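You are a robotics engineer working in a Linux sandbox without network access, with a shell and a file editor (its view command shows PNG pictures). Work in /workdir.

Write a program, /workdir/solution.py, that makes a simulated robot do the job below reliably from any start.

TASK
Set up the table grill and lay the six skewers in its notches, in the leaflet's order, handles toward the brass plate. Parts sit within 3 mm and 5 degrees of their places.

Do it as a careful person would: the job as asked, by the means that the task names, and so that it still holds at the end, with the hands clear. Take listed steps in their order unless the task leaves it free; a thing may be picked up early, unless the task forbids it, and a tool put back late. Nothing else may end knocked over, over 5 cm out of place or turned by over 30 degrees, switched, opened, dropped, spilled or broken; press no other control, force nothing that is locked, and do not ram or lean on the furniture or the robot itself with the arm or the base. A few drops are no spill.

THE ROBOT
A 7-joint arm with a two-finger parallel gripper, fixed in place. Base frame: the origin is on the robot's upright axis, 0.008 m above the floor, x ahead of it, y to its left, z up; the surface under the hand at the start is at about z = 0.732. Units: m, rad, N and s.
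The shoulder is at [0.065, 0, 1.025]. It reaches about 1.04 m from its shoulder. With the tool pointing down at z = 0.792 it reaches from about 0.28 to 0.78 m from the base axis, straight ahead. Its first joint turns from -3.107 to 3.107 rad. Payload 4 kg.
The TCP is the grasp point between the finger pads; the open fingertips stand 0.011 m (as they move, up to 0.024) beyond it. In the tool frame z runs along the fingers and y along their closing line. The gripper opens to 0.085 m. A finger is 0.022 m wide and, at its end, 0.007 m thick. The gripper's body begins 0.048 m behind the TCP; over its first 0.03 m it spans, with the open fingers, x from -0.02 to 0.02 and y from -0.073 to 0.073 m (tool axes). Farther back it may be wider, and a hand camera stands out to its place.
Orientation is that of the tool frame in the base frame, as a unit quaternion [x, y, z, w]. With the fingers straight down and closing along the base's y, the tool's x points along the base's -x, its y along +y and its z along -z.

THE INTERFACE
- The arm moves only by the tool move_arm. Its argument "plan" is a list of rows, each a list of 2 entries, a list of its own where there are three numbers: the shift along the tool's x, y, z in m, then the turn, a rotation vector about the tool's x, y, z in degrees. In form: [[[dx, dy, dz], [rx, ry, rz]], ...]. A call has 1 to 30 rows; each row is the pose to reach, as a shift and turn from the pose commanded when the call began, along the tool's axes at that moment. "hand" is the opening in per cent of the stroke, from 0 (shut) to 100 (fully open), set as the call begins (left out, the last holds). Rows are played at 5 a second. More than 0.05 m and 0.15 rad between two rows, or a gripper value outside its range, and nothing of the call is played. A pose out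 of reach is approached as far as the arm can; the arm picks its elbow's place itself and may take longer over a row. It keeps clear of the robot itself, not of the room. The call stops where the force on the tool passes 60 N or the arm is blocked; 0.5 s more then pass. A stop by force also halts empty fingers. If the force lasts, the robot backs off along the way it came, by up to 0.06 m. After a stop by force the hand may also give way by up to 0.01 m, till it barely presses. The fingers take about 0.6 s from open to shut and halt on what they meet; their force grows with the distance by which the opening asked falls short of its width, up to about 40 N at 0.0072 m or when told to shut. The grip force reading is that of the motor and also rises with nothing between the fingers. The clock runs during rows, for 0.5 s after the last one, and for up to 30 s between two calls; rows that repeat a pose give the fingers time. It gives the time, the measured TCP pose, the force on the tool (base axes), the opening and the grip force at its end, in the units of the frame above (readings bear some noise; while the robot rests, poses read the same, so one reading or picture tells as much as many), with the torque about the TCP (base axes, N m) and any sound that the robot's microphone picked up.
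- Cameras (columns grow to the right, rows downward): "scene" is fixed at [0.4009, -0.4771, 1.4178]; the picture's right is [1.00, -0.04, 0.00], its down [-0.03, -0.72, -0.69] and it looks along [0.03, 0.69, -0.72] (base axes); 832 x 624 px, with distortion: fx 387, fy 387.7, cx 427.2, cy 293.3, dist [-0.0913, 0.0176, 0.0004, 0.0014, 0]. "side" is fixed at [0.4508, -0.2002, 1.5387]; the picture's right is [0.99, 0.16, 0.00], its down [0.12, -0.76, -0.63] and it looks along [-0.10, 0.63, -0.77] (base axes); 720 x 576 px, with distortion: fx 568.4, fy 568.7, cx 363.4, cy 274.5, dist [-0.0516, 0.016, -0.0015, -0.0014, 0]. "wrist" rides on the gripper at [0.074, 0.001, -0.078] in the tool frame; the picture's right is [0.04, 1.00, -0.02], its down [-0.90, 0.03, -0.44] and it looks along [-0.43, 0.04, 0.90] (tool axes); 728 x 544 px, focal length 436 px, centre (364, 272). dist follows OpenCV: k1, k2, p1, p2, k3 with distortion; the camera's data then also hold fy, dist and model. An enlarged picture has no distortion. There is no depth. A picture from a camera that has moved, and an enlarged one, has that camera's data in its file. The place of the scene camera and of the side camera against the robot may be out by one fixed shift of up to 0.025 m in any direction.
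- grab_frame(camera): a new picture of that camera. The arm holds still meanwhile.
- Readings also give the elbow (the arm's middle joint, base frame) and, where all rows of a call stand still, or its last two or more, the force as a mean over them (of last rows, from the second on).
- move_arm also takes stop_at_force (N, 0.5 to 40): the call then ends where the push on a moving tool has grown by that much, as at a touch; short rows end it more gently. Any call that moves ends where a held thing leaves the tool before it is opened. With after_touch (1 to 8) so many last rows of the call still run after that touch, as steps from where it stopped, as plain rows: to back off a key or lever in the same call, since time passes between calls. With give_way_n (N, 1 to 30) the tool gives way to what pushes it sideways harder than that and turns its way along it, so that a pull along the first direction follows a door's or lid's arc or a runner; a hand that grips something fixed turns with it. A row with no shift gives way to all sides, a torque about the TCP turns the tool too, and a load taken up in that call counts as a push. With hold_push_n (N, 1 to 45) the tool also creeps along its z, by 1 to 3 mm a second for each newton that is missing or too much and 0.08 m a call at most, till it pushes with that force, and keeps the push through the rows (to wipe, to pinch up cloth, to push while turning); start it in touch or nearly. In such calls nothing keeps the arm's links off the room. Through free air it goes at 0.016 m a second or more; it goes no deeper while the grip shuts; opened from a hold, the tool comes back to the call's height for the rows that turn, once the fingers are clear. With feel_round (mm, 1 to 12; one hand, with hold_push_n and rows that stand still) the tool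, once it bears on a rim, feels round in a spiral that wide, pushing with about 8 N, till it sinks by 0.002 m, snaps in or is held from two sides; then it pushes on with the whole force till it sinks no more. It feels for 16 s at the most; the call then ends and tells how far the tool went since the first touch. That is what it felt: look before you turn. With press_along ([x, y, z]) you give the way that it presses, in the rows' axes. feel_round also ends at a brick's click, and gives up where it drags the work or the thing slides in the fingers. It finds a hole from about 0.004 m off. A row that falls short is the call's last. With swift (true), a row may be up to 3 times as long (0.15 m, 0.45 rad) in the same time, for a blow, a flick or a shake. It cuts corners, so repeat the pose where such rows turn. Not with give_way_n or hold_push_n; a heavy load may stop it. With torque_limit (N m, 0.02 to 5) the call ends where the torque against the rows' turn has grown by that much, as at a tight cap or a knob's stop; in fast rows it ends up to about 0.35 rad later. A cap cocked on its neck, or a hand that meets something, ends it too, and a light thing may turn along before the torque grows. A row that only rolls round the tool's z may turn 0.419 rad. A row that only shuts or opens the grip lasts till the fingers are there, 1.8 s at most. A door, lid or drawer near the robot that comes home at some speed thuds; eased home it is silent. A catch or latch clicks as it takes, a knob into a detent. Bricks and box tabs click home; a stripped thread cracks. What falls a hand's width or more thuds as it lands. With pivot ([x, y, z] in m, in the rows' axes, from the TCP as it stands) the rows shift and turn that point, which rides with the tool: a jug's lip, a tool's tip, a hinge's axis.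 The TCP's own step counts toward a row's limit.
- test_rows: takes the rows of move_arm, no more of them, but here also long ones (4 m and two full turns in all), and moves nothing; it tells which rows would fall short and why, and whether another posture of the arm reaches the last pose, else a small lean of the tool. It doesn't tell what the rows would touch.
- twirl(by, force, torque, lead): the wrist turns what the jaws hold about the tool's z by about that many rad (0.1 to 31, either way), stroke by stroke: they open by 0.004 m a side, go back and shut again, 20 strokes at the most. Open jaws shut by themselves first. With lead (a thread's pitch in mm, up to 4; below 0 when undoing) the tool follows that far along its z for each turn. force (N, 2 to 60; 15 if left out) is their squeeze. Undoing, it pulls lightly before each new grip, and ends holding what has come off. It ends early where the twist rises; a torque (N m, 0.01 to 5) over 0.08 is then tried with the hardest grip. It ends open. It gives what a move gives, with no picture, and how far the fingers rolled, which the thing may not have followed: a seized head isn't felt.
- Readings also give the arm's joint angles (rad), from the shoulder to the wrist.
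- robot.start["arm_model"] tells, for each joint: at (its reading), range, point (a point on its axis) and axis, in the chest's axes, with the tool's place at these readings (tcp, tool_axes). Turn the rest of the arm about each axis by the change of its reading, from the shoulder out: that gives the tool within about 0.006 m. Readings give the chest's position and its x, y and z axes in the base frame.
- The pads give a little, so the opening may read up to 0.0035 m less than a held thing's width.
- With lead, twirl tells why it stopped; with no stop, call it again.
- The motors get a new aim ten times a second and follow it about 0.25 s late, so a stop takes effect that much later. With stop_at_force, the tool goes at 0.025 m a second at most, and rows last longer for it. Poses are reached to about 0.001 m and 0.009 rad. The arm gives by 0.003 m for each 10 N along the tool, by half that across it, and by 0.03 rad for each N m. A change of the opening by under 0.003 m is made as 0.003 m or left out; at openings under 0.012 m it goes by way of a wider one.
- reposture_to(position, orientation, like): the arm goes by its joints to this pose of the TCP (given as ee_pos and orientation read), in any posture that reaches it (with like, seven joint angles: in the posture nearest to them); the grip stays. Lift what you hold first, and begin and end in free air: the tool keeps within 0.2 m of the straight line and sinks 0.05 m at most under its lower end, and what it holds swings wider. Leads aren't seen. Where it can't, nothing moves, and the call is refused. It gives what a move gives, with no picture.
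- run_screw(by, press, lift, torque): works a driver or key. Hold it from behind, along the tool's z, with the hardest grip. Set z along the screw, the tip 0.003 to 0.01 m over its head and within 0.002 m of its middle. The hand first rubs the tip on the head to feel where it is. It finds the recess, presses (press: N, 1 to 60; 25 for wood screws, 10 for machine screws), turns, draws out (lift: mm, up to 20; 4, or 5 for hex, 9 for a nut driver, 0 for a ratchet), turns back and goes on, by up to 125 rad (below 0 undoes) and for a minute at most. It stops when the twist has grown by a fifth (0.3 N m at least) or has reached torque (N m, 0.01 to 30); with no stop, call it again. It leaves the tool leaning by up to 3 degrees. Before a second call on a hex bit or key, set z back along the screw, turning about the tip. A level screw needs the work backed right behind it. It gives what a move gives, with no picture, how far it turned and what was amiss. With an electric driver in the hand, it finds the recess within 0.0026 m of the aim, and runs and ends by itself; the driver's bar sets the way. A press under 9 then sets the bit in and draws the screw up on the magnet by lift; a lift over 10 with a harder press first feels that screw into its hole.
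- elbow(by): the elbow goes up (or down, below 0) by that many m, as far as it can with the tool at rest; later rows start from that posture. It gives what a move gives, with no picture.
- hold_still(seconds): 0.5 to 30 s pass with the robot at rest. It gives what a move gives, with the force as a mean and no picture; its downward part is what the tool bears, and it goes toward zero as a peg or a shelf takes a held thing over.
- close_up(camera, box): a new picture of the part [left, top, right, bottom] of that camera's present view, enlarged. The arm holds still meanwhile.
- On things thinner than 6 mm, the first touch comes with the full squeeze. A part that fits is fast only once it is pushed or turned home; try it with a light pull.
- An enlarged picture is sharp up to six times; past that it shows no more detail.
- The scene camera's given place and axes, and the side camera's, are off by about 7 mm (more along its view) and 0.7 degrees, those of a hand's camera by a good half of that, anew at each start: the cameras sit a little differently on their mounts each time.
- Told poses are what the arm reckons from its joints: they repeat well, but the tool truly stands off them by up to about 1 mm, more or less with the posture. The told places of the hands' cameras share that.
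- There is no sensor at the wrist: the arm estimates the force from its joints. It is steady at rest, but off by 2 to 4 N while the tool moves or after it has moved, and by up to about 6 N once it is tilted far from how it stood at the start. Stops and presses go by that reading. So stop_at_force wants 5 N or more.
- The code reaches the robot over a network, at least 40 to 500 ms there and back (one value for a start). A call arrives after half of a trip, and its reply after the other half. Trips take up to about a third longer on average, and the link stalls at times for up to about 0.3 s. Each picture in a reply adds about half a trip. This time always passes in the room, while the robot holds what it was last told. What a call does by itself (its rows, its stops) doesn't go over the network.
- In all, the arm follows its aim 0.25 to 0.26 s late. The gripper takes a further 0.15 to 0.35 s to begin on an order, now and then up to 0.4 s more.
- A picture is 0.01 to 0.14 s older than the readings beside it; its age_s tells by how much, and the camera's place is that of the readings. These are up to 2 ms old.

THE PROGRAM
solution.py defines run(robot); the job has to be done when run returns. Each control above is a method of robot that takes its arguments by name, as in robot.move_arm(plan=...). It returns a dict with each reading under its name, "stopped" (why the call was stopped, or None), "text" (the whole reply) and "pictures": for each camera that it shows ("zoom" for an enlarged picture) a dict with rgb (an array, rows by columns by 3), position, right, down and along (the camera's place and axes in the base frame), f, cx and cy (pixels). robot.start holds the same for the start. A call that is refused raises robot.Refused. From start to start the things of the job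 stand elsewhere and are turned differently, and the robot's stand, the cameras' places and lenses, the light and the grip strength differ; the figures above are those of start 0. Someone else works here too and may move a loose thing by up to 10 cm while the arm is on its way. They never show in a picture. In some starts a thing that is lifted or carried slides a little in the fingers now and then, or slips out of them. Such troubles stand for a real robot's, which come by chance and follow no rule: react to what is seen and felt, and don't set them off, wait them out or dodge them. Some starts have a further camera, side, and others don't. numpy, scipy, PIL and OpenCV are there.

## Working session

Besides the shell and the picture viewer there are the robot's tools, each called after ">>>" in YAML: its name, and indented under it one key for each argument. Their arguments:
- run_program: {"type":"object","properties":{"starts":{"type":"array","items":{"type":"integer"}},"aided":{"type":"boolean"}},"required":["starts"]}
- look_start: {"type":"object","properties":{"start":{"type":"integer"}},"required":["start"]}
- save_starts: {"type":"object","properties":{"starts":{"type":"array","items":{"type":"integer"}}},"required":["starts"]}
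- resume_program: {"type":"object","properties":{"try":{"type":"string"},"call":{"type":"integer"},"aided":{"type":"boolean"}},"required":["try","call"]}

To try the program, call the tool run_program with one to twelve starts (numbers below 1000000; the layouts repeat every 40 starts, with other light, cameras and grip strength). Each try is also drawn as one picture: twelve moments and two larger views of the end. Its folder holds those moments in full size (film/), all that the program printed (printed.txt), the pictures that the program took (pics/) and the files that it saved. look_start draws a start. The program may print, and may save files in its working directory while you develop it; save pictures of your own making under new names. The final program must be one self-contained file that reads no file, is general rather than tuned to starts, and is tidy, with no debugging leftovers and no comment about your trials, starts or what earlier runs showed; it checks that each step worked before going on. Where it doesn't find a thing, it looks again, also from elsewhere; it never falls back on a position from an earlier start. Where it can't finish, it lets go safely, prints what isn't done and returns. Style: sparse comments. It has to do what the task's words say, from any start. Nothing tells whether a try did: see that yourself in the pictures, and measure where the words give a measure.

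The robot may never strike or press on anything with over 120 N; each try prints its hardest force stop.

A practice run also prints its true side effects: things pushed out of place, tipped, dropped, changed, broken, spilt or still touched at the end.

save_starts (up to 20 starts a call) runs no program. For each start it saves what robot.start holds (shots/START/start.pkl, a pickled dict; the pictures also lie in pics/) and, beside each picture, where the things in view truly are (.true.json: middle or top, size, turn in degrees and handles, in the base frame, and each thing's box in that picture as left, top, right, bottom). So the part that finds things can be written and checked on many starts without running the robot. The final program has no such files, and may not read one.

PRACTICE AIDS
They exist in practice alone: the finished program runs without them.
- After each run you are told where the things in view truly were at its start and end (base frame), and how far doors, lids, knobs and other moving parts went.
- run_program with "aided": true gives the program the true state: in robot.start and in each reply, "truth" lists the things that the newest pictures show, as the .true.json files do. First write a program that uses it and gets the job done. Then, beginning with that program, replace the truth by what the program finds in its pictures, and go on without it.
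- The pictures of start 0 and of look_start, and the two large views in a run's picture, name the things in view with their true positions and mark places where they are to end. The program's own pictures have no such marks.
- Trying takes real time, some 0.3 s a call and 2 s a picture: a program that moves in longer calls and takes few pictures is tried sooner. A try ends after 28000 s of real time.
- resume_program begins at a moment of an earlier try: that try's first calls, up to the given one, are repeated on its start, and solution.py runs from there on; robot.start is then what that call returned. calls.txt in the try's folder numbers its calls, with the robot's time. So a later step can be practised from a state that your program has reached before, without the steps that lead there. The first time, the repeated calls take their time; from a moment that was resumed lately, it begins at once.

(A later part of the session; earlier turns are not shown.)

```bash
cd /workdir && ls && cat dev/build.sh && wc -l src/*.py && diff -r src old/src_027 && echo same
```

```text
dev
old
pics
runs
shots
solution.py
src
start0
view
#!/bin/bash
cd /workdir
if [ "$1" = final ]; then cat src/*.py | grep -v '^\s*dbg(' > solution.py; else cat src/*.py dev/wrap.py > solution.py; fi
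python -m pyflakes solution.py 2>/dev/null; python -c "import ast;ast.parse(open('solution.py').read())"
   80 src/00_head.py
  147 src/10_shapes.py
  231 src/20_vision.py
  142 src/30_detect.py
  209 src/40_arm.py
  313 src/50_scene.py
  102 src/60_grasp.py
  164 src/65_transfer.py
  141 src/70_job.py
 1529 total
same
```

```bash
cd /workdir && cat src/00_head.py src/10_shapes.py src/20_vision.py
```

```text
"""Set up the table grill: two baskets, two rails, then six skewers in the leaflet's order."""
import contextlib
import functools
import itertools
from collections import namedtuple

import cv2
import numpy as np
from scipy import fft, ndimage
from scipy.optimize import least_squares
from scipy.sparse import coo_matrix
from scipy.sparse.csgraph import connected_components
from scipy.spatial.transform import Rotation

MM = 0.001
DEG = np.pi / 180
UP = np.array([0.0, 0.0, 1.0])


class Trouble(Exception):
    """A step did not work out."""


# ---------------------------------------------------------------- poses (4 x 4 matrices)

def wrap(angle):
    return (angle + np.pi) % (2 * np.pi) - np.pi


def either_way(*amounts):
    return [0] + [side * amount for amount in amounts for side in (1, -1)]


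def unit(v):
    return v / np.maximum(np.linalg.norm(v, axis=-1, keepdims=True), 1e-12)


def heading(angle):
    return np.array([np.cos(angle), np.sin(angle), 0.0])


def frame(shift=(0, 0, 0), turn=(0, 0, 0), pivot=(0, 0, 0)):
    axes = Rotation.from_rotvec(turn).as_matrix()
    pose = np.zeros(axes.shape[:-2] + (4, 4)) + np.eye(4)
    pose[..., :3, :3], pose[..., :3, 3] = axes, np.add(shift, pivot) - axes @ pivot
    return pose


def inverse(pose):
    return np.linalg.inv(pose)


def apply(pose, points):
    return np.asarray(points, float) @ pose[:3, :3].T + pose[:3, 3]


def turn_of(pose):
    return Rotation.from_matrix(pose[:3, :3]).as_rotvec()


def yaw_of(pose):
    return np.arctan2(pose[1, 0], pose[0, 0])


def raised(pose, height):
    return frame(UP * height) @ pose


def drawn_back(tool, distance):
    return tool @ frame(-UP * distance)


def apart(a, b):
    """Distance and angle between two poses."""
    step = inverse(a) @ b
    return np.linalg.norm(step[:3, 3]), np.linalg.norm(turn_of(step))


HALF_TURN = frame(turn=UP * np.pi)


# ---------------------------------------------------------------- the parts, in mm at nominal size

RIM, FLOOR, PIN_TOP = 74.7, 26.0, 86.2
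PIN_X, PIN_Y, BAY_X = 121.7, 56.9, 65.7
RAIL_TOP, NOTCH_FLOOR, NOTCH_PITCH = 26.0, 16.0, 40.0
BASKET_RIM, TAB_TOP = 26.2, 49.7
FOOD_R, HANDLE_R, ROD_R, PLATE_FLOOR, PLATE_RIM = 10.5, 5.9, 1.6, 4.3, 6.3
NOTCHES = (np.arange(6) - 2.5) * NOTCH_PITCH


def edge(a, b, count, weight=1.0, ridge=0, radius=0.0, lip=0.0):
    """Samples on a straight edge, on the outline of a rod of some radius, or on the lip of a rod's end."""
    a, b = np.array(a, float), np.array(b, float)
    along = (np.arange(count)[:, None] + 0.5) / count
    return np.c_[a + along * (b - a), np.tile([*unit(b - a), weight, ridge, radius, lip], (count, 1))]


def arc(centre, radius, degrees, weight=1.0):
    return np.array([[*(centre + radius * heading(a * DEG)), *heading((a + 90) * DEG), weight, 0, 0, 0]
                     for a in degrees])


def mirrored(edges):
    return np.vstack([np.vstack(edges) * [x, y, 1, x, y, 1, 1, 1, 1, 1] for x in (1, -1) for y in (1, -1)])


class Shape:
    """Edges seen from above, boxes of known tone (x0, x1, half width, sign) and solid boxes."""

    def __init__(self, name, edges, levels, tone, patches, solids, turns):
        self.name, self.levels, self.tone, self.patches, self.turns = name, levels, tone, patches, turns
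        self.points, self.tangents = edges[:, :3] * MM, edges[:, 3:6]
        self.weights, self.ridge = edges[:, 6], edges[:, 7] > 0
        self.radius, self.lip = edges[:, 8] * MM, edges[:, 9] * MM
        self.solids = np.array(solids, float) * MM


def grill_shape(rails=()):
    """The grill, with a rail on its rim at each of these y."""
    edges = mirrored([edge((0, 63.5, RIM), (132, 63.5, RIM), 20), edge((134.3, 32, RIM), (134.3, 62, RIM), 8),
                      edge((134.3, 0, RIM), (134.3, 28, RIM), 4, 0.3), edge((0, 50.1, RIM), (126, 50.1, RIM), 12, 0.5),
                      edge((128.7, 0, RIM), (128.7, 48, RIM), 8, 0.5), edge((149.4, 0, 66), (149.4, 28, 66), 6),
                      edge((140, 29.8, 66), (148, 29.8, 66), 2),
                      arc(np.array([PIN_X, PIN_Y, PIN_TOP - 0.5]), 2.9, range(0, 360, 45), 0.5)])
    for y in rails:
        edges = np.vstack([edges[np.abs(edges[:, 1] - y) > 8], rail_edges() + np.r_[0, y, RIM, np.zeros(7)]])
    solids = [((-134, -64, 0), (134, 64, FLOOR)),
              ((-134, 50, 0), (134, 64, RIM)), ((-134, -64, 0), (134, -50, RIM)),
              ((128, -64, 0), (134, 64, RIM)), ((-134, -64, 0), (-128, 64, RIM)),
              ((134, -30, 55), (150, 30, 67)), ((-150, -30, 55), (-134, 30, 67))]
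    return Shape("grill", edges, (RIM, 66, RIM + RAIL_TOP)[:2 + bool(rails)], "dark",
                 [(-130, 130, 60, 1), (-150, 150, 85, -1)], solids, 180)


def basket_shape():
    edges = [edge((46.9, 0, BASKET_RIM), (46.9, 55, BASKET_RIM), 12, ridge=1),
             edge((0, 59.9, BASKET_RIM), (42, 59.9, BASKET_RIM), 10, ridge=1),
             edge((12, 0, TAB_TOP - 1), (12, 5, TAB_TOP - 1), 2, 0.4),
             edge((0, 7, TAB_TOP - 1), (10, 7, TAB_TOP - 1), 3, 0.4)]
    return Shape("basket", mirrored(edges), (BASKET_RIM, TAB_TOP - 1), "dark",
                 [(-43, 43, 56, 1), (-65, 65, 78, -1)],
                 [((-48, -61, 0), (48, 61, 28)), ((-12, -7, 0), (12, 7, 50))], 180)


def rail_edges():
    top, low = RAIL_TOP, NOTCH_FLOOR
    edges = [arc(np.array([PIN_X, 0, low]), 3.5, range(15, 150, 30)), edge((131, 0, low), (131, 6, low), 3, 1.5),
             edge((119, 7, low), (130, 7, low), 3)]
    for i in range(4):
        a = max(0.0, (i - 0.5) * NOTCH_PITCH + 5.8)
        b = min(113.0, (i + 0.5) * NOTCH_PITCH - 5.8)
        edges += [edge((a + 0.5, 7, top), (b - 0.5, 7, top), int((b - a) / 4.5))]
        edges += [edge((x, 0, top), (x, 6, top), 2) for x in (a, b) if x]
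    return mirrored(edges)


def rail_shape():
    return Shape("rail", rail_edges(), (RAIL_TOP, NOTCH_FLOOR), "grey", [(-113, 113, 6, 1), (-113, 113, 16, -1)],
                 [((-131, -7, 0), (131, 7, RAIL_TOP))], 180)


def fallen_rail_shape():
    """A rail on its side: the origin is its middle, and the teeth point along y."""
    notch = [(-5.8, 13), (-2.1, 8), (-2.1, 3), (2.1, 3), (2.1, 8), (5.8, 13)]
    half = [(0, 13), *[(x + dx, y) for x in NOTCHES[3:] for dx, y in notch],
            (113, 13), (114.5, 3), (131, 3), (131, -13), (0, -13)]
    edges = [edge((side * x0, y0, 7), (side * x1, y1, 7), int(np.ceil(np.hypot((x1 - x0) / 9, (y1 - y0) / 4))))
             for (x0, y0), (x1, y1) in zip(half, half[1:]) for side in (1, -1)]
    return Shape("rail", np.vstack(edges), (7,), "grey", [(-113, 113, 12, 1), (-113, 113, 22, -1)],
                 [((-131, -13, -7), (131, 13, 7))], 360)


def skewer_shape():
    """The origin is the middle of the food; x runs from the handle to the tip."""
    edges = []
    for a, b, radius, count, weight in ((-120, -88, HANDLE_R, 10, 1), (-73, -43, ROD_R, 6, 0.6),
                                        (-34, 34, FOOD_R, 16, 0.6), (43, 68, ROD_R, 5, 0.5)):
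        edges += [edge((a, 0, 0), (b, 0, 0), count, weight, radius=side * radius) for side in (1, -1)]
    edges += [edge((-127, -2.5, 0), (-127, 2.5, 0), 4, 1.5, lip=2.5)]
    for side in (1, -1):
        edges += [edge((-76.9, side * 1.6, 0), (-76.9, side * 3.2, 0), 2, 1.5, lip=-2)]
        edges += [edge((38.6 * end, side * 2.5, 0), (38.6 * end, side * 5.5, 0), 2, lip=-6 * end) for end in (1, -1)]
    return Shape("skewer", np.vstack(edges), (0,), "food", [(-36, 36, 8, 1), (-50, 50, 19, -1)],
                 [((-39, -11, -11), (39, 11, 11)), ((-126, -6, -6), (-76, 6, 6)), ((-76, -2, -2), (76, 2, 2))], 360)


def leaflet_shape():
    """The leaflet's drawing of the finished grill from above, with the whole sheet as its solid."""
    edges = [mirrored([edge((0, 63.5, 0), (132, 63.5, 0), 14), edge((134.3, 32, 0), (134.3, 62, 0), 5),
                       edge((149.4, 0, 0), (149.4, 28, 0), 5)])]
    for x in NOTCHES:
        edges += [edge((x + side * HANDLE_R, -122, 0), (x + side * HANDLE_R, -86, 0), 5) for side in (1, -1)]
        edges += [edge((x + side * FOOD_R, -32, 0), (x + side * FOOD_R, 32, 0), 5, 0.5) for side in (1, -1)]
    return Shape("leaflet", np.vstack(edges), (0,), "food", [(-110, 110, 35, 1), (-150, 150, 60, -1)],
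                 [((-860, -190, -100), (200, 590, 0))], 360)


GRILL, LEAFLET = grill_shape(), leaflet_shape()
BASKET, RAIL, FALLEN_RAIL, SKEWER = basket_shape(), rail_shape(), fallen_rail_shape(), skewer_shape()


class Thing:
    def __init__(self, shape, pose, scale, support=0.0, seen=0.0, kind=None, girth=FOOD_R):
        self.shape, self.pose, self.scale, self.girth = shape, pose, scale, girth
        self.support, self.seen, self.kind = support, seen, kind or shape.name

    @property
    def place(self):
        return self.pose[:3, 3]

    def at(self, pose, girth=None):
        return Thing(self.shape, pose, self.scale, self.support, self.seen, self.kind, girth or self.girth)

    def point(self, millimetres):
        return apply(self.pose, np.asarray(millimetres) * MM * self.scale)

    def boxes(self):
        return [apply(self.pose, np.array(list(itertools.product(*box.T))) * self.scale) for box in self.shape.solids]

    def distance(self, points):
        """How far points are from this thing's solid boxes; negative inside."""
        local = apply(inverse(self.pose), points)[..., None, :]
        low, high = self.shape.solids[:, 0] * self.scale, self.shape.solids[:, 1] * self.scale
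        gap = np.maximum(low - local, local - high)
        return (np.linalg.norm(np.maximum(gap, 0), axis=-1) + np.minimum(gap.max(-1), 0)).min(-1)


# ---------------------------------------------------------------- pictures

STROKE = 0.085
# A correction holds the camera's shift, turn and change of focal length, and the zeros of joints 2 to 6.
UNCORRECTED = np.zeros(12)


def fingertip(opening):
    """How far the fingertips stand beyond the TCP."""
    return np.sqrt(0.0575 ** 2 - (opening / 2 - 0.0056) ** 2) - 0.033


def finger_hulls(opening):
    """Corners of the convex pieces of both fingers, in tool axes."""
    half, tip = opening / 2, fingertip(opening)
    pad = [(0.012, half - 0.0005, tip + 0.001), (0.012, half + 0.009, tip + 0.001),
           (0.012, half - 0.0005, tip - 0.04), (0.012, half + 0.016, tip - 0.04)]
    knuckle = [(0.014, half + 0.002, tip - 0.036), (0.014, half + 0.018, tip - 0.034),
               (0.015, half + 0.033, tip - 0.047), (0.015, 0.063 + half / 4, -0.062 - half / 2),
               (0.021, half + 0.001, tip - 0.042), (0.021, 0.004, -0.08)]
    return [np.array([(sx * x, sy * y, z) for x, y, z in piece for sx in (1, -1)])
            for piece in (pad, knuckle) for sy in (1, -1)]


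def sample(image, pixels):
    flat = np.nan_to_num(pixels.reshape(len(pixels), -1, 2)).clip(-1e4, 1e4).astype(np.float32)
    values = cv2.remap(image, flat, None, cv2.INTER_LINEAR, borderMode=cv2.BORDER_REPLICATE)
    return values.reshape(pixels.shape[:-1] + image.shape[2:])


def camera_pose(picture):
    axes = np.column_stack([picture["right"], picture["down"], picture["along"]])
    return frame(picture["position"], Rotation.from_matrix(axes).as_rotvec())


def joint_bias(screws, correction):
    """How far the hand stands off its told pose because the zeros of the joints are off."""
    twist = correction[7:] @ screws
    return frame(twist[..., :3], twist[..., 3:])


class View:
    """A wrist picture. Its tones are log brightness, red over green, and green over blue."""

    def __init__(self, picture, tool, screws, opening, correction):
        self.rgb, self.told_f = np.asarray(picture["rgb"]), picture["f"]
        self.centre = np.array([picture["cx"], picture["cy"]]) - 0.5
        self.told, self.told_tool, self.screws, self.opening = camera_pose(picture), tool, screws, opening
        logs = np.log(self.rgb.astype(np.float32) + 12)
        self.tones = logs @ np.float32([[1 / 3, 1, 0], [1 / 3, -1, 1], [1 / 3, 0, -1]])
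        self.correct(correction)

    def correct(self, correction):
        bias = joint_bias(self.screws, correction)
        self.pose, self.tool = bias @ self.told @ frame(correction[:3], correction[3:6]), bias @ self.told_tool
        self.f = self.told_f * (1 + correction[6])
        self.clear = np.zeros(self.rgb.shape[:2], np.float32)
        self.clear[4:-4, 4:-4] = 1
        for hull in finger_hulls(self.opening):
            self.hide(apply(self.tool, hull), 7 if correction.any() else 45)

    def hide(self, corners, border=7):
        outline = cv2.convexHull(self.project(corners).clip(-5000, 5000).astype(np.int32))
        cv2.fillConvexPoly(self.clear, outline, 0)
        cv2.polylines(self.clear, [outline], True, 0, border)

    def project(self, points):
        local = (points - self.pose[:3, 3]) @ self.pose[:3, :3]
        return local[..., :2] / np.maximum(local[..., 2:], 0.005) * self.f + self.centre

    def rays(self, pixels):
        return unit(np.c_[(pixels - self.centre) / self.f, np.ones(len(pixels))] @ self.pose[:3, :3].T)

    def shows(self, points):
        return sample(self.clear, self.project(points)) > 0.99


def landmarks(view):
    keys, codes = cv2.SIFT_create(2000, 3, 0.015, 10, 1.6, True).detectAndCompute(
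        cv2.cvtColor(view.rgb, cv2.COLOR_RGB2GRAY), view.clear.astype(np.uint8))
    if len(keys) < 3:
        return np.zeros((0, 2)), np.zeros((0, 128))
    return np.array([key.pt for key in keys]), np.sqrt(codes / codes.sum(1, keepdims=True))


def link_landmarks(views, marks, tolerance):
    """Landmarks seen in three views or more: the track, view and pixel of each sighting."""
    first = np.cumsum([0] + [len(pixels) for pixels, _ in marks])
    rays = [view.rays(pixels) for view, (pixels, _) in zip(views, marks)]
    links = [np.zeros((2, 0), int)]
    for i, j in itertools.combinations(np.flatnonzero(np.diff(first)), 2):
        base = views[j].pose[:3, 3] - views[i].pose[:3, 3]
        alike = (marks[i][1] @ marks[j][1].T) * (np.abs(unit(np.cross(base, rays[i])) @ rays[j].T) < tolerance)
        best, top = alike.argmax(1), np.partition(alike, -2, axis=1)
        a = np.flatnonzero((alike.argmax(0)[best] == np.arange(len(best))) & (top[:, -1] > 0.88)
                           & (1 - top[:, -1] < 0.7 * (1 - top[:, -2])))
        b = best[a]
        across = np.cross(rays[i][a], rays[j][b])
        depth = (np.cross(base, rays[j][b]) * across).sum(1) / ((across ** 2).sum(1) + 1e-12)
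        near = (depth > 0.15) & (depth < 1.2)
        links.append(np.array([a[near] + first[i], b[near] + first[j]]))
    links = np.hstack(links)
    count, track = connected_components(coo_matrix((np.ones(links.shape[1]), tuple(links)), (first[-1],) * 2), False)
    which = np.repeat(np.arange(len(views)), np.diff(first))
    table = np.zeros((count, len(views)), int)
    np.add.at(table, (track, which), 1)
    good = ((table.max(1) == 1) & (table.sum(1) >= 3))[track]
    return track[good], which[good], np.vstack([pixels for pixels, _ in marks])[good]


def adjust_bundle(views, track, which, pixels, correction, spreads):
    told, screws = np.array([view.told for view in views]), np.array([view.screws for view in views])

    def triangulate(x):
        slopes = (pixels - views[0].centre) / (views[0].told_f * (1 + x[6]))
        cameras = (joint_bias(screws, x) @ told @ frame(x[:3], x[3:6]))[which]
        axes, eye = cameras[:, :3, :3], cameras[:, :3, 3]
        ray = unit(np.einsum("nij,nj->ni", axes, np.c_[slopes, np.ones(len(slopes))]))
        weight = np.ones(len(ray))
        for _ in range(2):
            flat = (np.eye(3) - ray[:, :, None] * ray[:, None, :]) * weight[:, None, None]
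            left, right = np.zeros((track.max() + 1, 3, 3)), np.zeros((track.max() + 1, 3, 1))
            np.add.at(left, track, flat)
            np.add.at(right, track, flat @ eye[..., None])
            points = np.linalg.solve(left + 1e-9 * np.eye(3), right)[..., 0]
            weight = 1 / ((points[track] - eye) ** 2).sum(1)
        local = np.einsum("nij,ni->nj", axes, points[track] - eye)
        return points, (local[:, :2] / local[:, 2:] - slopes) * views[0].told_f

    def misfit(x):
        """The landmarks' errors in pixels, and a weak pull of the joints' zeros toward nought."""
        return np.r_[triangulate(x)[1].ravel(), np.tile(50 * x[7:], 100)]

    for spread in spreads:
        kept, track = np.unique(track, return_inverse=True)
        if len(kept) < 20:
            raise Trouble("too few landmarks to calibrate the hand camera")
        correction = least_squares(misfit, correction, loss="cauchy", f_scale=spread, x_scale=MM, max_nfev=15).x
        points, errors = triangulate(correction)
        worst = np.zeros(len(points))
        np.maximum.at(worst, track, np.linalg.norm(errors, axis=1))
        keep = worst[track] < 3 * spread
        track, which, pixels = track[keep], which[keep], pixels[keep]
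    return correction, points[worst < 1]


def calibrate(views):
    """The correction that makes all views agree, and the landmarks' places."""
    marks, correction = [landmarks(view) for view in views], UNCORRECTED
    for tolerance, spreads in ((0.08, (4, 1, 0.5)), (0.006, (0.6, 0.4, 0.4))):
        correction, points = adjust_bundle(views, *link_landmarks(views, marks, tolerance), correction, spreads)
        for view in views:
            view.correct(correction)
    return correction, points


# ---------------------------------------------------------------- fitting a shape to the edges in pictures

EDGE_GAIN = {"skewer": (0.6, 1.5, 1.5)}
LEEWAY_UNITS = np.array([MM, MM, MM, DEG, DEG, DEG, 0.01])


def outline(view, thing, poses):
    """The edge samples of a thing at each of these poses: their places, pixels and directions in the picture."""
    shape, eye, axes = thing.shape, view.pose[:3, 3], poses[..., :3, :3].swapaxes(-1, -2)
    points, tangents = shape.points * thing.scale @ axes + poses[..., None, :3, 3], shape.tangents @ axes
    if shape.radius.any():
        facing = np.sign(((eye - points) * axes[..., :1, :]).sum(-1, keepdims=True))
        radius = shape.radius.clip(-thing.girth * MM, thing.girth * MM)
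        points += thing.scale * (unit(np.cross(tangents, points - eye)) * radius[:, None]
                                 + facing * axes[..., 2:, :] * shape.lip[:, None])
    pixels = view.project(points)
    return points, pixels, unit(view.project(points + tangents * MM) - pixels)


def match_edges(view, thing, reach):
    """For each edge sample: its place, the picture's normal there, how far off the edge is, how clear it is."""
    shape, eye = thing.shape, view.pose[:3, 3]
    points, pixels, along = outline(view, thing, thing.pose)
    normal = along[:, ::-1] * [1, -1]
    per_pixel = np.maximum((points - eye) @ view.pose[:3, 2], 0.03) / view.f
    shown = sample(view.clear, pixels) > 0.99
    span = np.clip(reach / per_pixel, 1.5, 40)[:, None]
    steps = np.arange(-2 * int(span.max()) - 10, 2 * int(span.max()) + 11) / 2
    line = pixels[:, None] + steps[:, None] * normal[:, None]
    profile = np.mean([sample(view.tones, line + along[:, None] * side) for side in (-2, -1, 0, 1, 2)], axis=0)
    slope = ndimage.gaussian_filter1d(profile, 1.7, axis=1, order=1) * EDGE_GAIN.get(shape.name, (1, 1.3, 1.3))
    strength = 2 * np.linalg.norm(slope, axis=2)
    if shape.ridge.any():
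        width = np.clip(1.6 * MM / np.median(per_pixel), 2, 8)
        fine, coarse = (ndimage.gaussian_filter1d(profile[shape.ridge, :, 0], w, axis=1) for w in (width, 1.6 * width))
        strength[shape.ridge] = np.maximum(fine - coarse, 0)
    peak = (strength >= np.roll(strength, 1, 1)) & (strength > np.roll(strength, -1, 1)) & (np.abs(steps) <= span)
    peak &= sample(view.clear, line) > 0.99
    merit = peak * strength / (strength + 0.08) * np.exp(-0.8 * (steps / span) ** 2)
    rows, best = np.arange(len(points)), merit.argmax(1)
    clarity = (1 - 1 / (1 + (strength[rows, best] / 0.03) ** 2)) * (merit[rows, best] > 0) * shown
    if shape.tone != "food":
        # Glare on metal spreads: the true edge is where the brightness itself, not its log, changes fastest.
        strength *= np.exp(1.3 * ndimage.gaussian_filter1d(profile[..., 0], 1.7, axis=1))
        best = (strength * (np.abs(steps - steps[best, None]) <= 1)).argmax(1)
    best = best.clip(1, len(steps) - 2)
    a, b, c = (strength[rows, best + i] for i in (-1, 0, 1))
    offset = (steps[best] + np.clip(0.25 * (a - c) / np.minimum(a - 2 * b + c, -1e-9), -0.5, 0.5)) * per_pixel
    direction = np.c_[normal, -((pixels - view.centre) * normal).sum(1) / view.f] @ view.pose[:3, :3].T
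    return points, direction, offset, clarity, shown, np.hypot(0.5 * per_pixel, 0.25 * MM)


def fit(views, guess, leeway, reach=4 * MM, pivot=(0, 0, 0)):
    """Refine a thing's pose. Leeway: its x, y, z (mm), turns about them (degrees) and size (per cent)."""
    leeway = np.maximum(leeway * LEEWAY_UNITS, 1e-7)
    thing, change, weights = guess.at(guess.pose), np.zeros(7), guess.shape.weights
    for span in [reach, *np.geomspace(reach, MM, 5)]:
        matches = [match_edges(view, thing, span) for view in views]
        points, direction, offset, clarity, shown, noise = (np.concatenate(part) for part in zip(*matches))
        local, direction = apply(inverse(thing.pose), points), direction @ thing.pose[:3, :3]
        jacobian = np.c_[direction, np.cross(local - pivot, direction), (local * direction).sum(1)]
        share, step = np.tile(weights, len(views)), np.zeros(7)
        for soft in (span, span / 2, span / 4, span / 4):
            miss = offset - jacobian @ step
            weight = 0.25 * share * clarity / noise ** 2 / (1 + miss ** 2 / (soft ** 2 + noise ** 2)) ** 2
            step = np.linalg.solve(jacobian.T @ (jacobian * weight[:, None]) + np.diag(leeway ** -2),
                                   jacobian.T @ (weight * offset) - change / leeway ** 2)
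        change += step
        thing.pose, thing.scale = thing.pose @ frame(step[:3], step[3:6], pivot), thing.scale * (1 + step[6])
    agree = clarity * np.exp(-0.5 * ((offset - jacobian @ step) / (2 * noise)) ** 2)
    thing.support = (share * agree).sum() / max((share * shown).sum(), 1e-9)
    thing.seen = (weights * shown.reshape(len(views), -1).any(0)).sum() / weights.sum()
    return thing
```

```bash
cd /workdir && cat src/30_detect.py src/40_arm.py
```

```text
# ---------------------------------------------------------------- searching a picture for a shape

FLAT = (20, 20, 0, 0, 0, 10, 0)
HUES = {"mince": (-25, 43), "chicken": (52, 103), "pepper": (105, 180)}
PRINTED_HUES = {"mince": (-25, 50), "chicken": (50, 93), "pepper": (93, 180)}
FOOD_SPOTS = np.array([(x, y, 5) for x in range(-32, 33, 2) for y in (-4, 0, 4)])


class Palette:
    """The tones of white and of the table top under this light."""

    def __init__(self, views, table):
        grid = np.stack(np.meshgrid(*[np.arange(-1, 1, 0.008)] * 2, [table]), -1).reshape(-1, 1, 3)
        grid = grid[np.abs(np.hypot(grid[:, 0, 0], grid[:, 0, 1]) - 0.62) < 0.2][::2]
        tones = np.vstack([sample(cv2.blur(v.tones, (5, 5)), v.project(grid))[v.shows(grid)] for v in views])
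        tones = tones[tones[:, 0] < np.log(250)]
        bright = tones[tones[:, 0] > np.percentile(tones[:, 0], 75)]
        warmth = bright[:, 1:].sum(1)
        self.white = np.median(bright[warmth <= np.percentile(warmth, 30)], axis=0)
        warm = (tones - self.white)[:, 1:].sum(1) > 0.25
        self.wood = np.median(tones[warm] if warm.any() else tones, axis=0)

    def likeness(self, tone, tones):
        colour, wood = (tones - self.white)[..., 1:], (self.wood - self.white)[1:]
        if tone == "food":
            beyond = colour - np.clip(colour @ wood / (wood @ wood), 0, 1)[..., None] * wood
            return np.clip(np.linalg.norm(beyond, axis=-1) / 0.25 - 0.3, 0, 1)
        grey = np.clip(1.5 - 1.6 * np.linalg.norm(colour, axis=-1) / np.linalg.norm(wood), 0, 1)
        return grey if tone == "grey" else grey * np.clip((self.wood[0] + 0.35 - tones[..., 0]) / 0.35, 0, 1)

    def food(self, view, points, hues, share):
        """The food whose hue shows at more than a share of these points."""
        colour = (sample(cv2.blur(view.tones, (3, 3)), view.project(points)) - self.white)[view.shows(points), 1:]
        hue = np.arctan2(colour[:, 1], colour[:, 0])[np.linalg.norm(colour, axis=1) > 0.25] / DEG
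        votes = {kind: np.sum((hue > low) & (hue < high)) for kind, (low, high) in hues.items()}
        kind = max(votes, key=votes.get)
        return kind if votes[kind] > share * max(len(colour), 10) else None


def edge_maps(tones, shown):
    """Edge directions, as the cosine and sine of the doubled angle."""
    dx, dy = (cv2.Sobel(tones, -1, i, 1 - i, scale=1 / 8) for i in (1, 0))
    power = (dx * dx + dy * dy).sum(2) + 0.05 ** 2
    return [(dx * dx - dy * dy).sum(2) / power * shown, 2 * (dx * dy).sum(2) / power * shown]


def plane_maps(view, palette, tone, grid):
    """Edge directions and a tone on a grid of points, at half the grid's resolution."""
    pixels = view.project(grid)
    tones = cv2.GaussianBlur(sample(view.tones, pixels), (0, 0), 0.8)
    shown = cv2.erode(sample(view.clear, pixels), np.ones((3, 3)))
    maps = [m - 0.7 * cv2.blur(m, (21, 21)) for m in edge_maps(tones, shown)]
    maps.append((palette.likeness(tone, tones) - 0.3) * shown)
    return [cv2.GaussianBlur(m.astype(np.float32), (0, 0), 1.2)[::2, ::2] for m in maps]


def templates(shape, scale, yaw, cell, size):
    """The counterparts of plane_maps for each level of a shape, wrapped round the origin."""
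    spin = frame(turn=UP * yaw)[:2, :2]

    def stamp(points, values):
        image = np.zeros(size, np.float32)
        at = np.round(points @ spin.T * scale / cell).astype(int)
        np.add.at(image, (at[:, 1] % size[0], at[:, 0] % size[1]), values)
        return image

    doubled = 2 * (np.arctan2(shape.tangents[:, 1], shape.tangents[:, 0]) + yaw) + np.pi
    on_level = [np.abs(shape.points[:, 2] - level * MM) < 0.1 * MM for level in shape.levels]
    weights = shape.weights / shape.weights[np.any(on_level, axis=0)].sum()
    outline = (shape.points + np.cross(shape.tangents, UP) * shape.radius[:, None])[:, :2]
    images = [stamp(outline[on], (weights * wave(doubled))[on]) for on in on_level for wave in (np.cos, np.sin)]
    pitch = 0.7 * cell / scale / MM
    spots = np.stack(np.meshgrid(np.arange(-160, 160, pitch), np.arange(-90, 90, pitch)), -1).reshape(-1, 2)
    sign = np.zeros(len(spots))
    for low, high, half, value in shape.patches[::-1]:
        sign[(spots[:, 0] > low) & (spots[:, 0] < high) & (np.abs(spots[:, 1]) < half)] = value
    values = 0.4 * ((sign > 0) / (sign > 0).sum() - (sign < 0) / (sign < 0).sum())
    return images + [stamp(spots[sign != 0] * MM, values[sign != 0])]


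def search(view, palette, shape, plane, scales, count, radius=0.6, cell=2.5 * MM, yaws=None):
    """The likeliest poses of a shape that lies on a plane, within a radius of the plane's origin."""
    coarse = np.stack(np.meshgrid(*[np.linspace(-radius, radius, 41)] * 2, [0]), -1)[:, :, 0]
    shown = coarse[view.shows(apply(plane, coarse))]
    if len(shown) < 20:
        return []
    low, high = shown.min(0) - radius / 20, shown.max(0) + radius / 20
    xs, ys = (np.arange(low[i], high[i], cell / 2) for i in (0, 1))
    layers = [plane_maps(view, palette, shape.tone,
                         apply(plane, np.stack(np.meshgrid(xs, ys, [level * MM * np.mean(scales)]), -1)[:, :, 0]))
              for level in shape.levels]
    maps = [m for layer in layers for m in layer[:2]] + [layers[0][2]]
    rows, cols = maps[0].shape
    size = [fft.next_fast_len(n + int(0.16 * max(scales) / cell), True) for n in (rows, cols)]
    spectra = fft.rfft2(np.array(maps), size)
    options = list(itertools.product(scales, np.arange(0, shape.turns, 3) * DEG if yaws is None else yaws))
    best, choice = np.full((rows, cols), -1.0), np.zeros((rows, cols), int)
    for i, (scale, yaw) in enumerate(options):
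        pattern = fft.rfft2(np.array(templates(shape, scale, yaw, cell, size)))
        score = fft.irfft2((spectra * pattern.conj()).sum(0), size)[:rows, :cols]
        choice[score > best] = i
        best = np.maximum(best, score)
    peaks = np.argwhere(best == ndimage.maximum_filter(best, 9))
    found = []
    for row, col in sorted(peaks, key=lambda at: -best[at[0], at[1]])[:count]:
        scale, yaw = options[choice[row, col]]
        found.append(Thing(shape, plane @ frame((xs[2 * col], ys[2 * row], 0), UP * yaw), scale, best[row, col]))
    return found


def hunt(views, palette, guesses, leeway):
    """Search widely round some guesses of a thing's pose, in ever smaller random steps."""
    thing, shape, random = guesses[0], guesses[0].shape, np.random.default_rng(0)
    poses = np.array([guess.pose for guess in guesses])
    spine = np.linspace(*shape.patches[0][:2], 9)[:, None] * MM * thing.scale
    maps = [np.dstack([*edge_maps(cv2.GaussianBlur(view.tones, (0, 0), 0.8), view.clear),
                       palette.likeness(shape.tone, view.tones) * view.clear]).astype(np.float32) for view in views]
    for share, blur in ((1, 5), (0.5, 3.5), (0.25, 2.5), (0.12, 1.8), (0.06, 1.2)):
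        steps = random.normal(size=(2500, 7)) * leeway * LEEWAY_UNITS * share
        poses = np.vstack([poses, random.choice(poses, len(steps)) @ frame(steps[:, :3], steps[:, 3:6])])
        score = np.zeros(len(poses))
        for view, image in zip(views, maps):
            image = cv2.GaussianBlur(image, (0, 0), blur)
            _, pixels, along = outline(view, thing, poses)
            found, x, y = sample(image, pixels), along[..., 0], along[..., 1]
            agree = np.tanh(0.7 * blur * (found[..., 0] * (y * y - x * x) - found[..., 1] * 2 * x * y))
            tone = sample(image, view.project(poses[:, None, :3, 3] + spine * poses[:, None, :3, 0]))[..., 2]
            score += np.average(agree, 1, shape.weights) + 0.3 * tone.mean(1)
        poses = poses[np.argsort(-score)[:40]]
    return best_seen(fit(views, thing.at(pose), leeway / 3) for pose in poses[:24:4])


def best_seen(things):
    return max(things, key=lambda thing: thing.support * min(thing.seen, 0.6) ** 0.5, default=None)


def fit_lengthwise(views, guess, leeway):
    """Few edges tell where a long part lies along its length, so the fit begins at several places."""
    girths = FOOD_R * np.array([1, 0.92, 0.84] if guess.kind == "mince" else [1])
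    return best_seen(fit(views, guess.at(guess.pose @ frame((x * MM, 0, 0)), girth), leeway)
                     for x in either_way(4, 8, 12) for girth in girths)

# ---------------------------------------------------------------- the arm

DOWN = np.diag([1.0, -1.0, -1.0, 1.0])
FOLDED = 0.255


def split(pose):
    """A tool's orientation as a yaw, and a lean about a level axis that turns with the yaw."""
    upright = pose @ DOWN
    _, _, z, w = Rotation.from_matrix(upright[:3, :3]).as_quat()
    yaw = 2 * np.arctan2(z, w)
    return yaw, turn_of(frame(turn=-UP * yaw) @ upright)


def joint_screws(start, joints):
    """The motion that each of joints 2 to 6 gives the hand in this posture, in the base frame."""
    model, link, screws = start["arm_model"], frame(start["chest position"]), []
    for angle, at, point, axis in zip(joints, model["at"], model["point"], model["axis"]):
        direction = link[:3, :3] @ axis
        screws.append([*np.cross(apply(link, point), direction), *direction])
        link = link @ frame(turn=np.multiply(axis, angle - at), pivot=point)
    return np.array(screws[1:6])


class Arm:
    def __init__(self, robot):
        self.robot, self.correction, self.held_width = robot, UNCORRECTED, None
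        start, model = robot.start, robot.start["arm_model"]
        joints = np.array(model["point"])
        self.shoulder = np.array(start["chest position"]) + [*joints[0, :2], joints[1, 2]]
        self.upper_arm, self.forearm = np.linalg.norm(joints[3] - joints[1]), np.linalg.norm(joints[5] - joints[3])
        self.hand_length, self.most_bend = np.linalg.norm(model["tcp"] - joints[5]), model["range"][5][1] - 3 * DEG
        self.note(start)
        self.command = self.told
        self.mount = inverse(self.pose) @ camera_pose(start["pictures"]["wrist"])

    def note(self, reply):
        self.told = frame(reply["ee_pos"], Rotation.from_quat(reply["orientation"]).as_rotvec())
        self.opening, self.squeeze, self.joints = reply["width"], reply["gripper_force"], reply["joint angles"]
        self.screws = joint_screws(self.robot.start, self.joints)

    @property
    def pose(self):
        return joint_bias(self.screws, self.correction) @ self.told

    @property
    def aim(self):
        return joint_bias(self.screws, self.correction) @ self.command

    def rest(self):
        self.note(self.robot.hold_still(seconds=0.5))

    def look(self):
        """Pictures are older than the readings, so the arm comes to rest first."""
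        self.rest()
        picture = self.robot.grab_frame(camera="wrist")["pictures"]["wrist"]
        return View(picture, self.told, self.screws, self.opening, self.correction)

    def polar(self, point):
        x, y = (point - self.shoulder)[:2]
        return np.hypot(x, y), np.arctan2(y, x)

    def wrist(self, pose):
        return pose[:3, 3] - self.hand_length * pose[:3, 2]

    def spare_reach(self, pose):
        """About how much farther out the arm could hold this pose, for its length and its wrist's bend."""
        line = self.wrist(pose) - self.shoulder
        span = np.linalg.norm(line)
        cosine = (span ** 2 + self.forearm ** 2 - self.upper_arm ** 2) / (2 * span * self.forearm)
        slope = np.arcsin(line[2] / span) - np.arccos(np.clip(cosine, -1, 1))
        bend = np.arccos(np.clip((np.cos(slope) * unit(line * [1, 1, 0]) + np.sin(slope) * UP) @ pose[:3, 2], -1, 1))
        return min(self.upper_arm + self.forearm - 4 * MM - span, 0.1 * (self.most_bend - bend))

    def twist(self, pose):
        """About what the last joint reads at this pose: nought with the camera on the far side."""
        return wrap(split(pose)[0] - self.polar(self.wrist(pose))[1])

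    def facing(self, point, twist, lean):
        """A tool orientation for working at a point, with the fingers leaning away from the robot."""
        azimuth = self.polar(point)[1]
        return frame(turn=heading(azimuth - np.pi / 2) * lean) @ frame(turn=UP * (azimuth + twist)) @ DOWN

    def with_camera_at(self, eye, orientation, spare=0.012):
        return self.within_reach(frame(eye - (orientation @ self.mount)[:3, 3]) @ orientation, spare)

    def within_reach(self, pose, spare=0.0):
        """The pose, shifted toward the robot or away from it as far as need be."""
        inward = -heading(self.polar(self.wrist(pose))[1])
        for _ in range(30):
            too_far = spare - self.spare_reach(pose)
            too_near = spare + FOLDED - np.linalg.norm(self.wrist(pose) - self.shoulder)
            if max(too_far, too_near) < 0.05 * MM:
                break
            pose = frame(inward * (-too_near if too_near > 0 else 0.7 * too_far)) @ pose
        return pose

    def play(self, poses, **options):
        """Run through these poses; tells why the arm stopped short, if it did."""
        commands = self.command @ inverse(self.aim) @ poses
        for first in range(0, len(poses), 30):
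            chunk = commands[first:first + 30]
            plan = [[step[:3, 3].tolist(), (turn_of(step) / DEG).tolist()] for step in inverse(self.command) @ chunk]
            try:
                reply = self.robot.move_arm(plan=plan, **options)
            except self.robot.Refused as refusal:
                raise Trouble(f"a move was refused ({refusal})") from refusal
            self.note(reply)
            shift, turn = apart(self.told, chunk[-1])
            fell_short = "out of reach" in reply["text"] or shift > 8 * MM or turn > 3 * DEG
            stopped = reply["stopped"] or ("out of reach" if fell_short else None)
            self.command = self.told if stopped else chunk[-1]
            if self.held_width and not self.feels(self.held_width):
                self.held_width = None
                raise Trouble("it slipped out of the fingers")
            if stopped:
                return stopped
        return None

    def steady_squeeze(self):
        readings = []
        for _ in range(4):
            self.rest()
            readings.append(self.squeeze)
        return np.mean(readings[1:])

    def feels(self, width):
        """Whether the fingers press on something of about this width."""
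        for _ in range(8):
            if self.opening > width / 3 and self.squeeze > 0.45:
                return True
            self.rest()
        return False

    @staticmethod
    def line(start, end, stride=0.035, swing=0.12):
        shift, turn = apart(start, end)
        count = max(1, int(np.ceil(max(shift / stride, turn / swing))))
        step = inverse(start) @ end
        return [start @ frame(step[:3, 3] * i / count, turn_of(step) * i / count) for i in range(1, count + 1)]

    def move(self, target, stride=0.035, **options):
        return self.play(self.line(self.aim, target, stride), **options)

    def route(self, target, height, radius):
        """Go up to a height, draw in to a radius, swing round the base, and come down on the target."""
        def state(pose, twist):
            distance, azimuth = self.polar(pose[:3, 3])
            yaw, lean = split(pose)
            return np.array([distance, azimuth, pose[2, 3], twist + wrap(yaw - azimuth - twist), *lean])

        def pose_at(s):
            place = [*(self.shoulder + s[0] * heading(s[1]))[:2], s[2]]
            return self.within_reach(frame(place, UP * (s[1] + s[3])) @ frame(turn=s[4:]) @ DOWN)

        start = state(self.aim, self.joints[6] + wrap(self.twist(self.aim) - self.joints[6]))
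        end = state(target, self.twist(target))
        if abs(end[3] - start[3]) > 340 * DEG and abs(self.twist(target)) > 172 * DEG:
            end[3] = start[3] + wrap(end[3] - start[3])
        corners = [start, start.copy(), start.copy(), end.copy(), end.copy(), end]
        for corner in corners[1:5]:
            corner[2] = max(corner[2], height)
        if abs(end[3] - start[3]) > 30 * DEG or abs(end[1] - start[1]) > 10 * DEG:
            for corner in corners[2:4]:
                corner[0] = min(corner[0], radius + 0.7 * (corner[2] - height))
        poses = [self.aim]
        for a, b in zip(corners, corners[1:]):
            count = int(np.ceil(np.linalg.norm((b - a) / [0.035, 0.06, 0.035, 0.115, 0.1, 0.1, 0.1]) - 1e-6))
            for i in range(1, count + 1):
                poses += self.line(poses[-1], pose_at(a + (b - a) * i / count), 0.048, 0.145)
        return poses[1:] + self.line(poses[-1], target)

    def settle(self, target, points, tolerance):
        """Correct the aim until these points, fixed to the tool, stand where the target puts them."""
        for _ in range(3):
            if np.linalg.norm((apply(self.pose, points) - apply(target, points))[:, :2], axis=1).max() < tolerance:
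                break
            error = inverse(self.pose) @ target
            self.move(self.aim @ frame(0.7 * error[:3, 3], 0.7 * turn_of(error)))

    def grip(self, opening):
        self.play([self.aim], hand=float(np.clip(100 * opening / STROKE, 0, 100)))

    def release(self, opening):
        self.held_width = None
        for _ in range(3):
            self.grip(opening)
            if self.opening > opening - 2.5 * MM:
                return
        raise Trouble("the fingers did not open")

    def unfold(self):
        """Take an elbow-up posture that leaves the last joint half a turn each way."""
        here = np.clip(self.polar(self.pose[:3, 3])[1], -80 * DEG, 80 * DEG)
        for share, (radius, rise) in itertools.product((1, 0.7, 0.4), ((0.48, 0.15), (0.55, 0.2))):
            azimuth = share * here
            place = self.shoulder + radius * heading(azimuth) + rise * UP
            target = frame(place) @ self.facing(place, 0, 20 * DEG)
            try:
                reply = self.robot.reposture_to(position=place.tolist(), like=[azimuth, 0.2, 0, 1.3, 0, 1.2, 0],
                                                orientation=Rotation.from_matrix(target[:3, :3]).as_quat().tolist())
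            except self.robot.Refused:
                continue
            self.note(reply)
            self.command = self.told if reply["stopped"] else target
            return
        raise Trouble("the arm found no way into its working posture")
```

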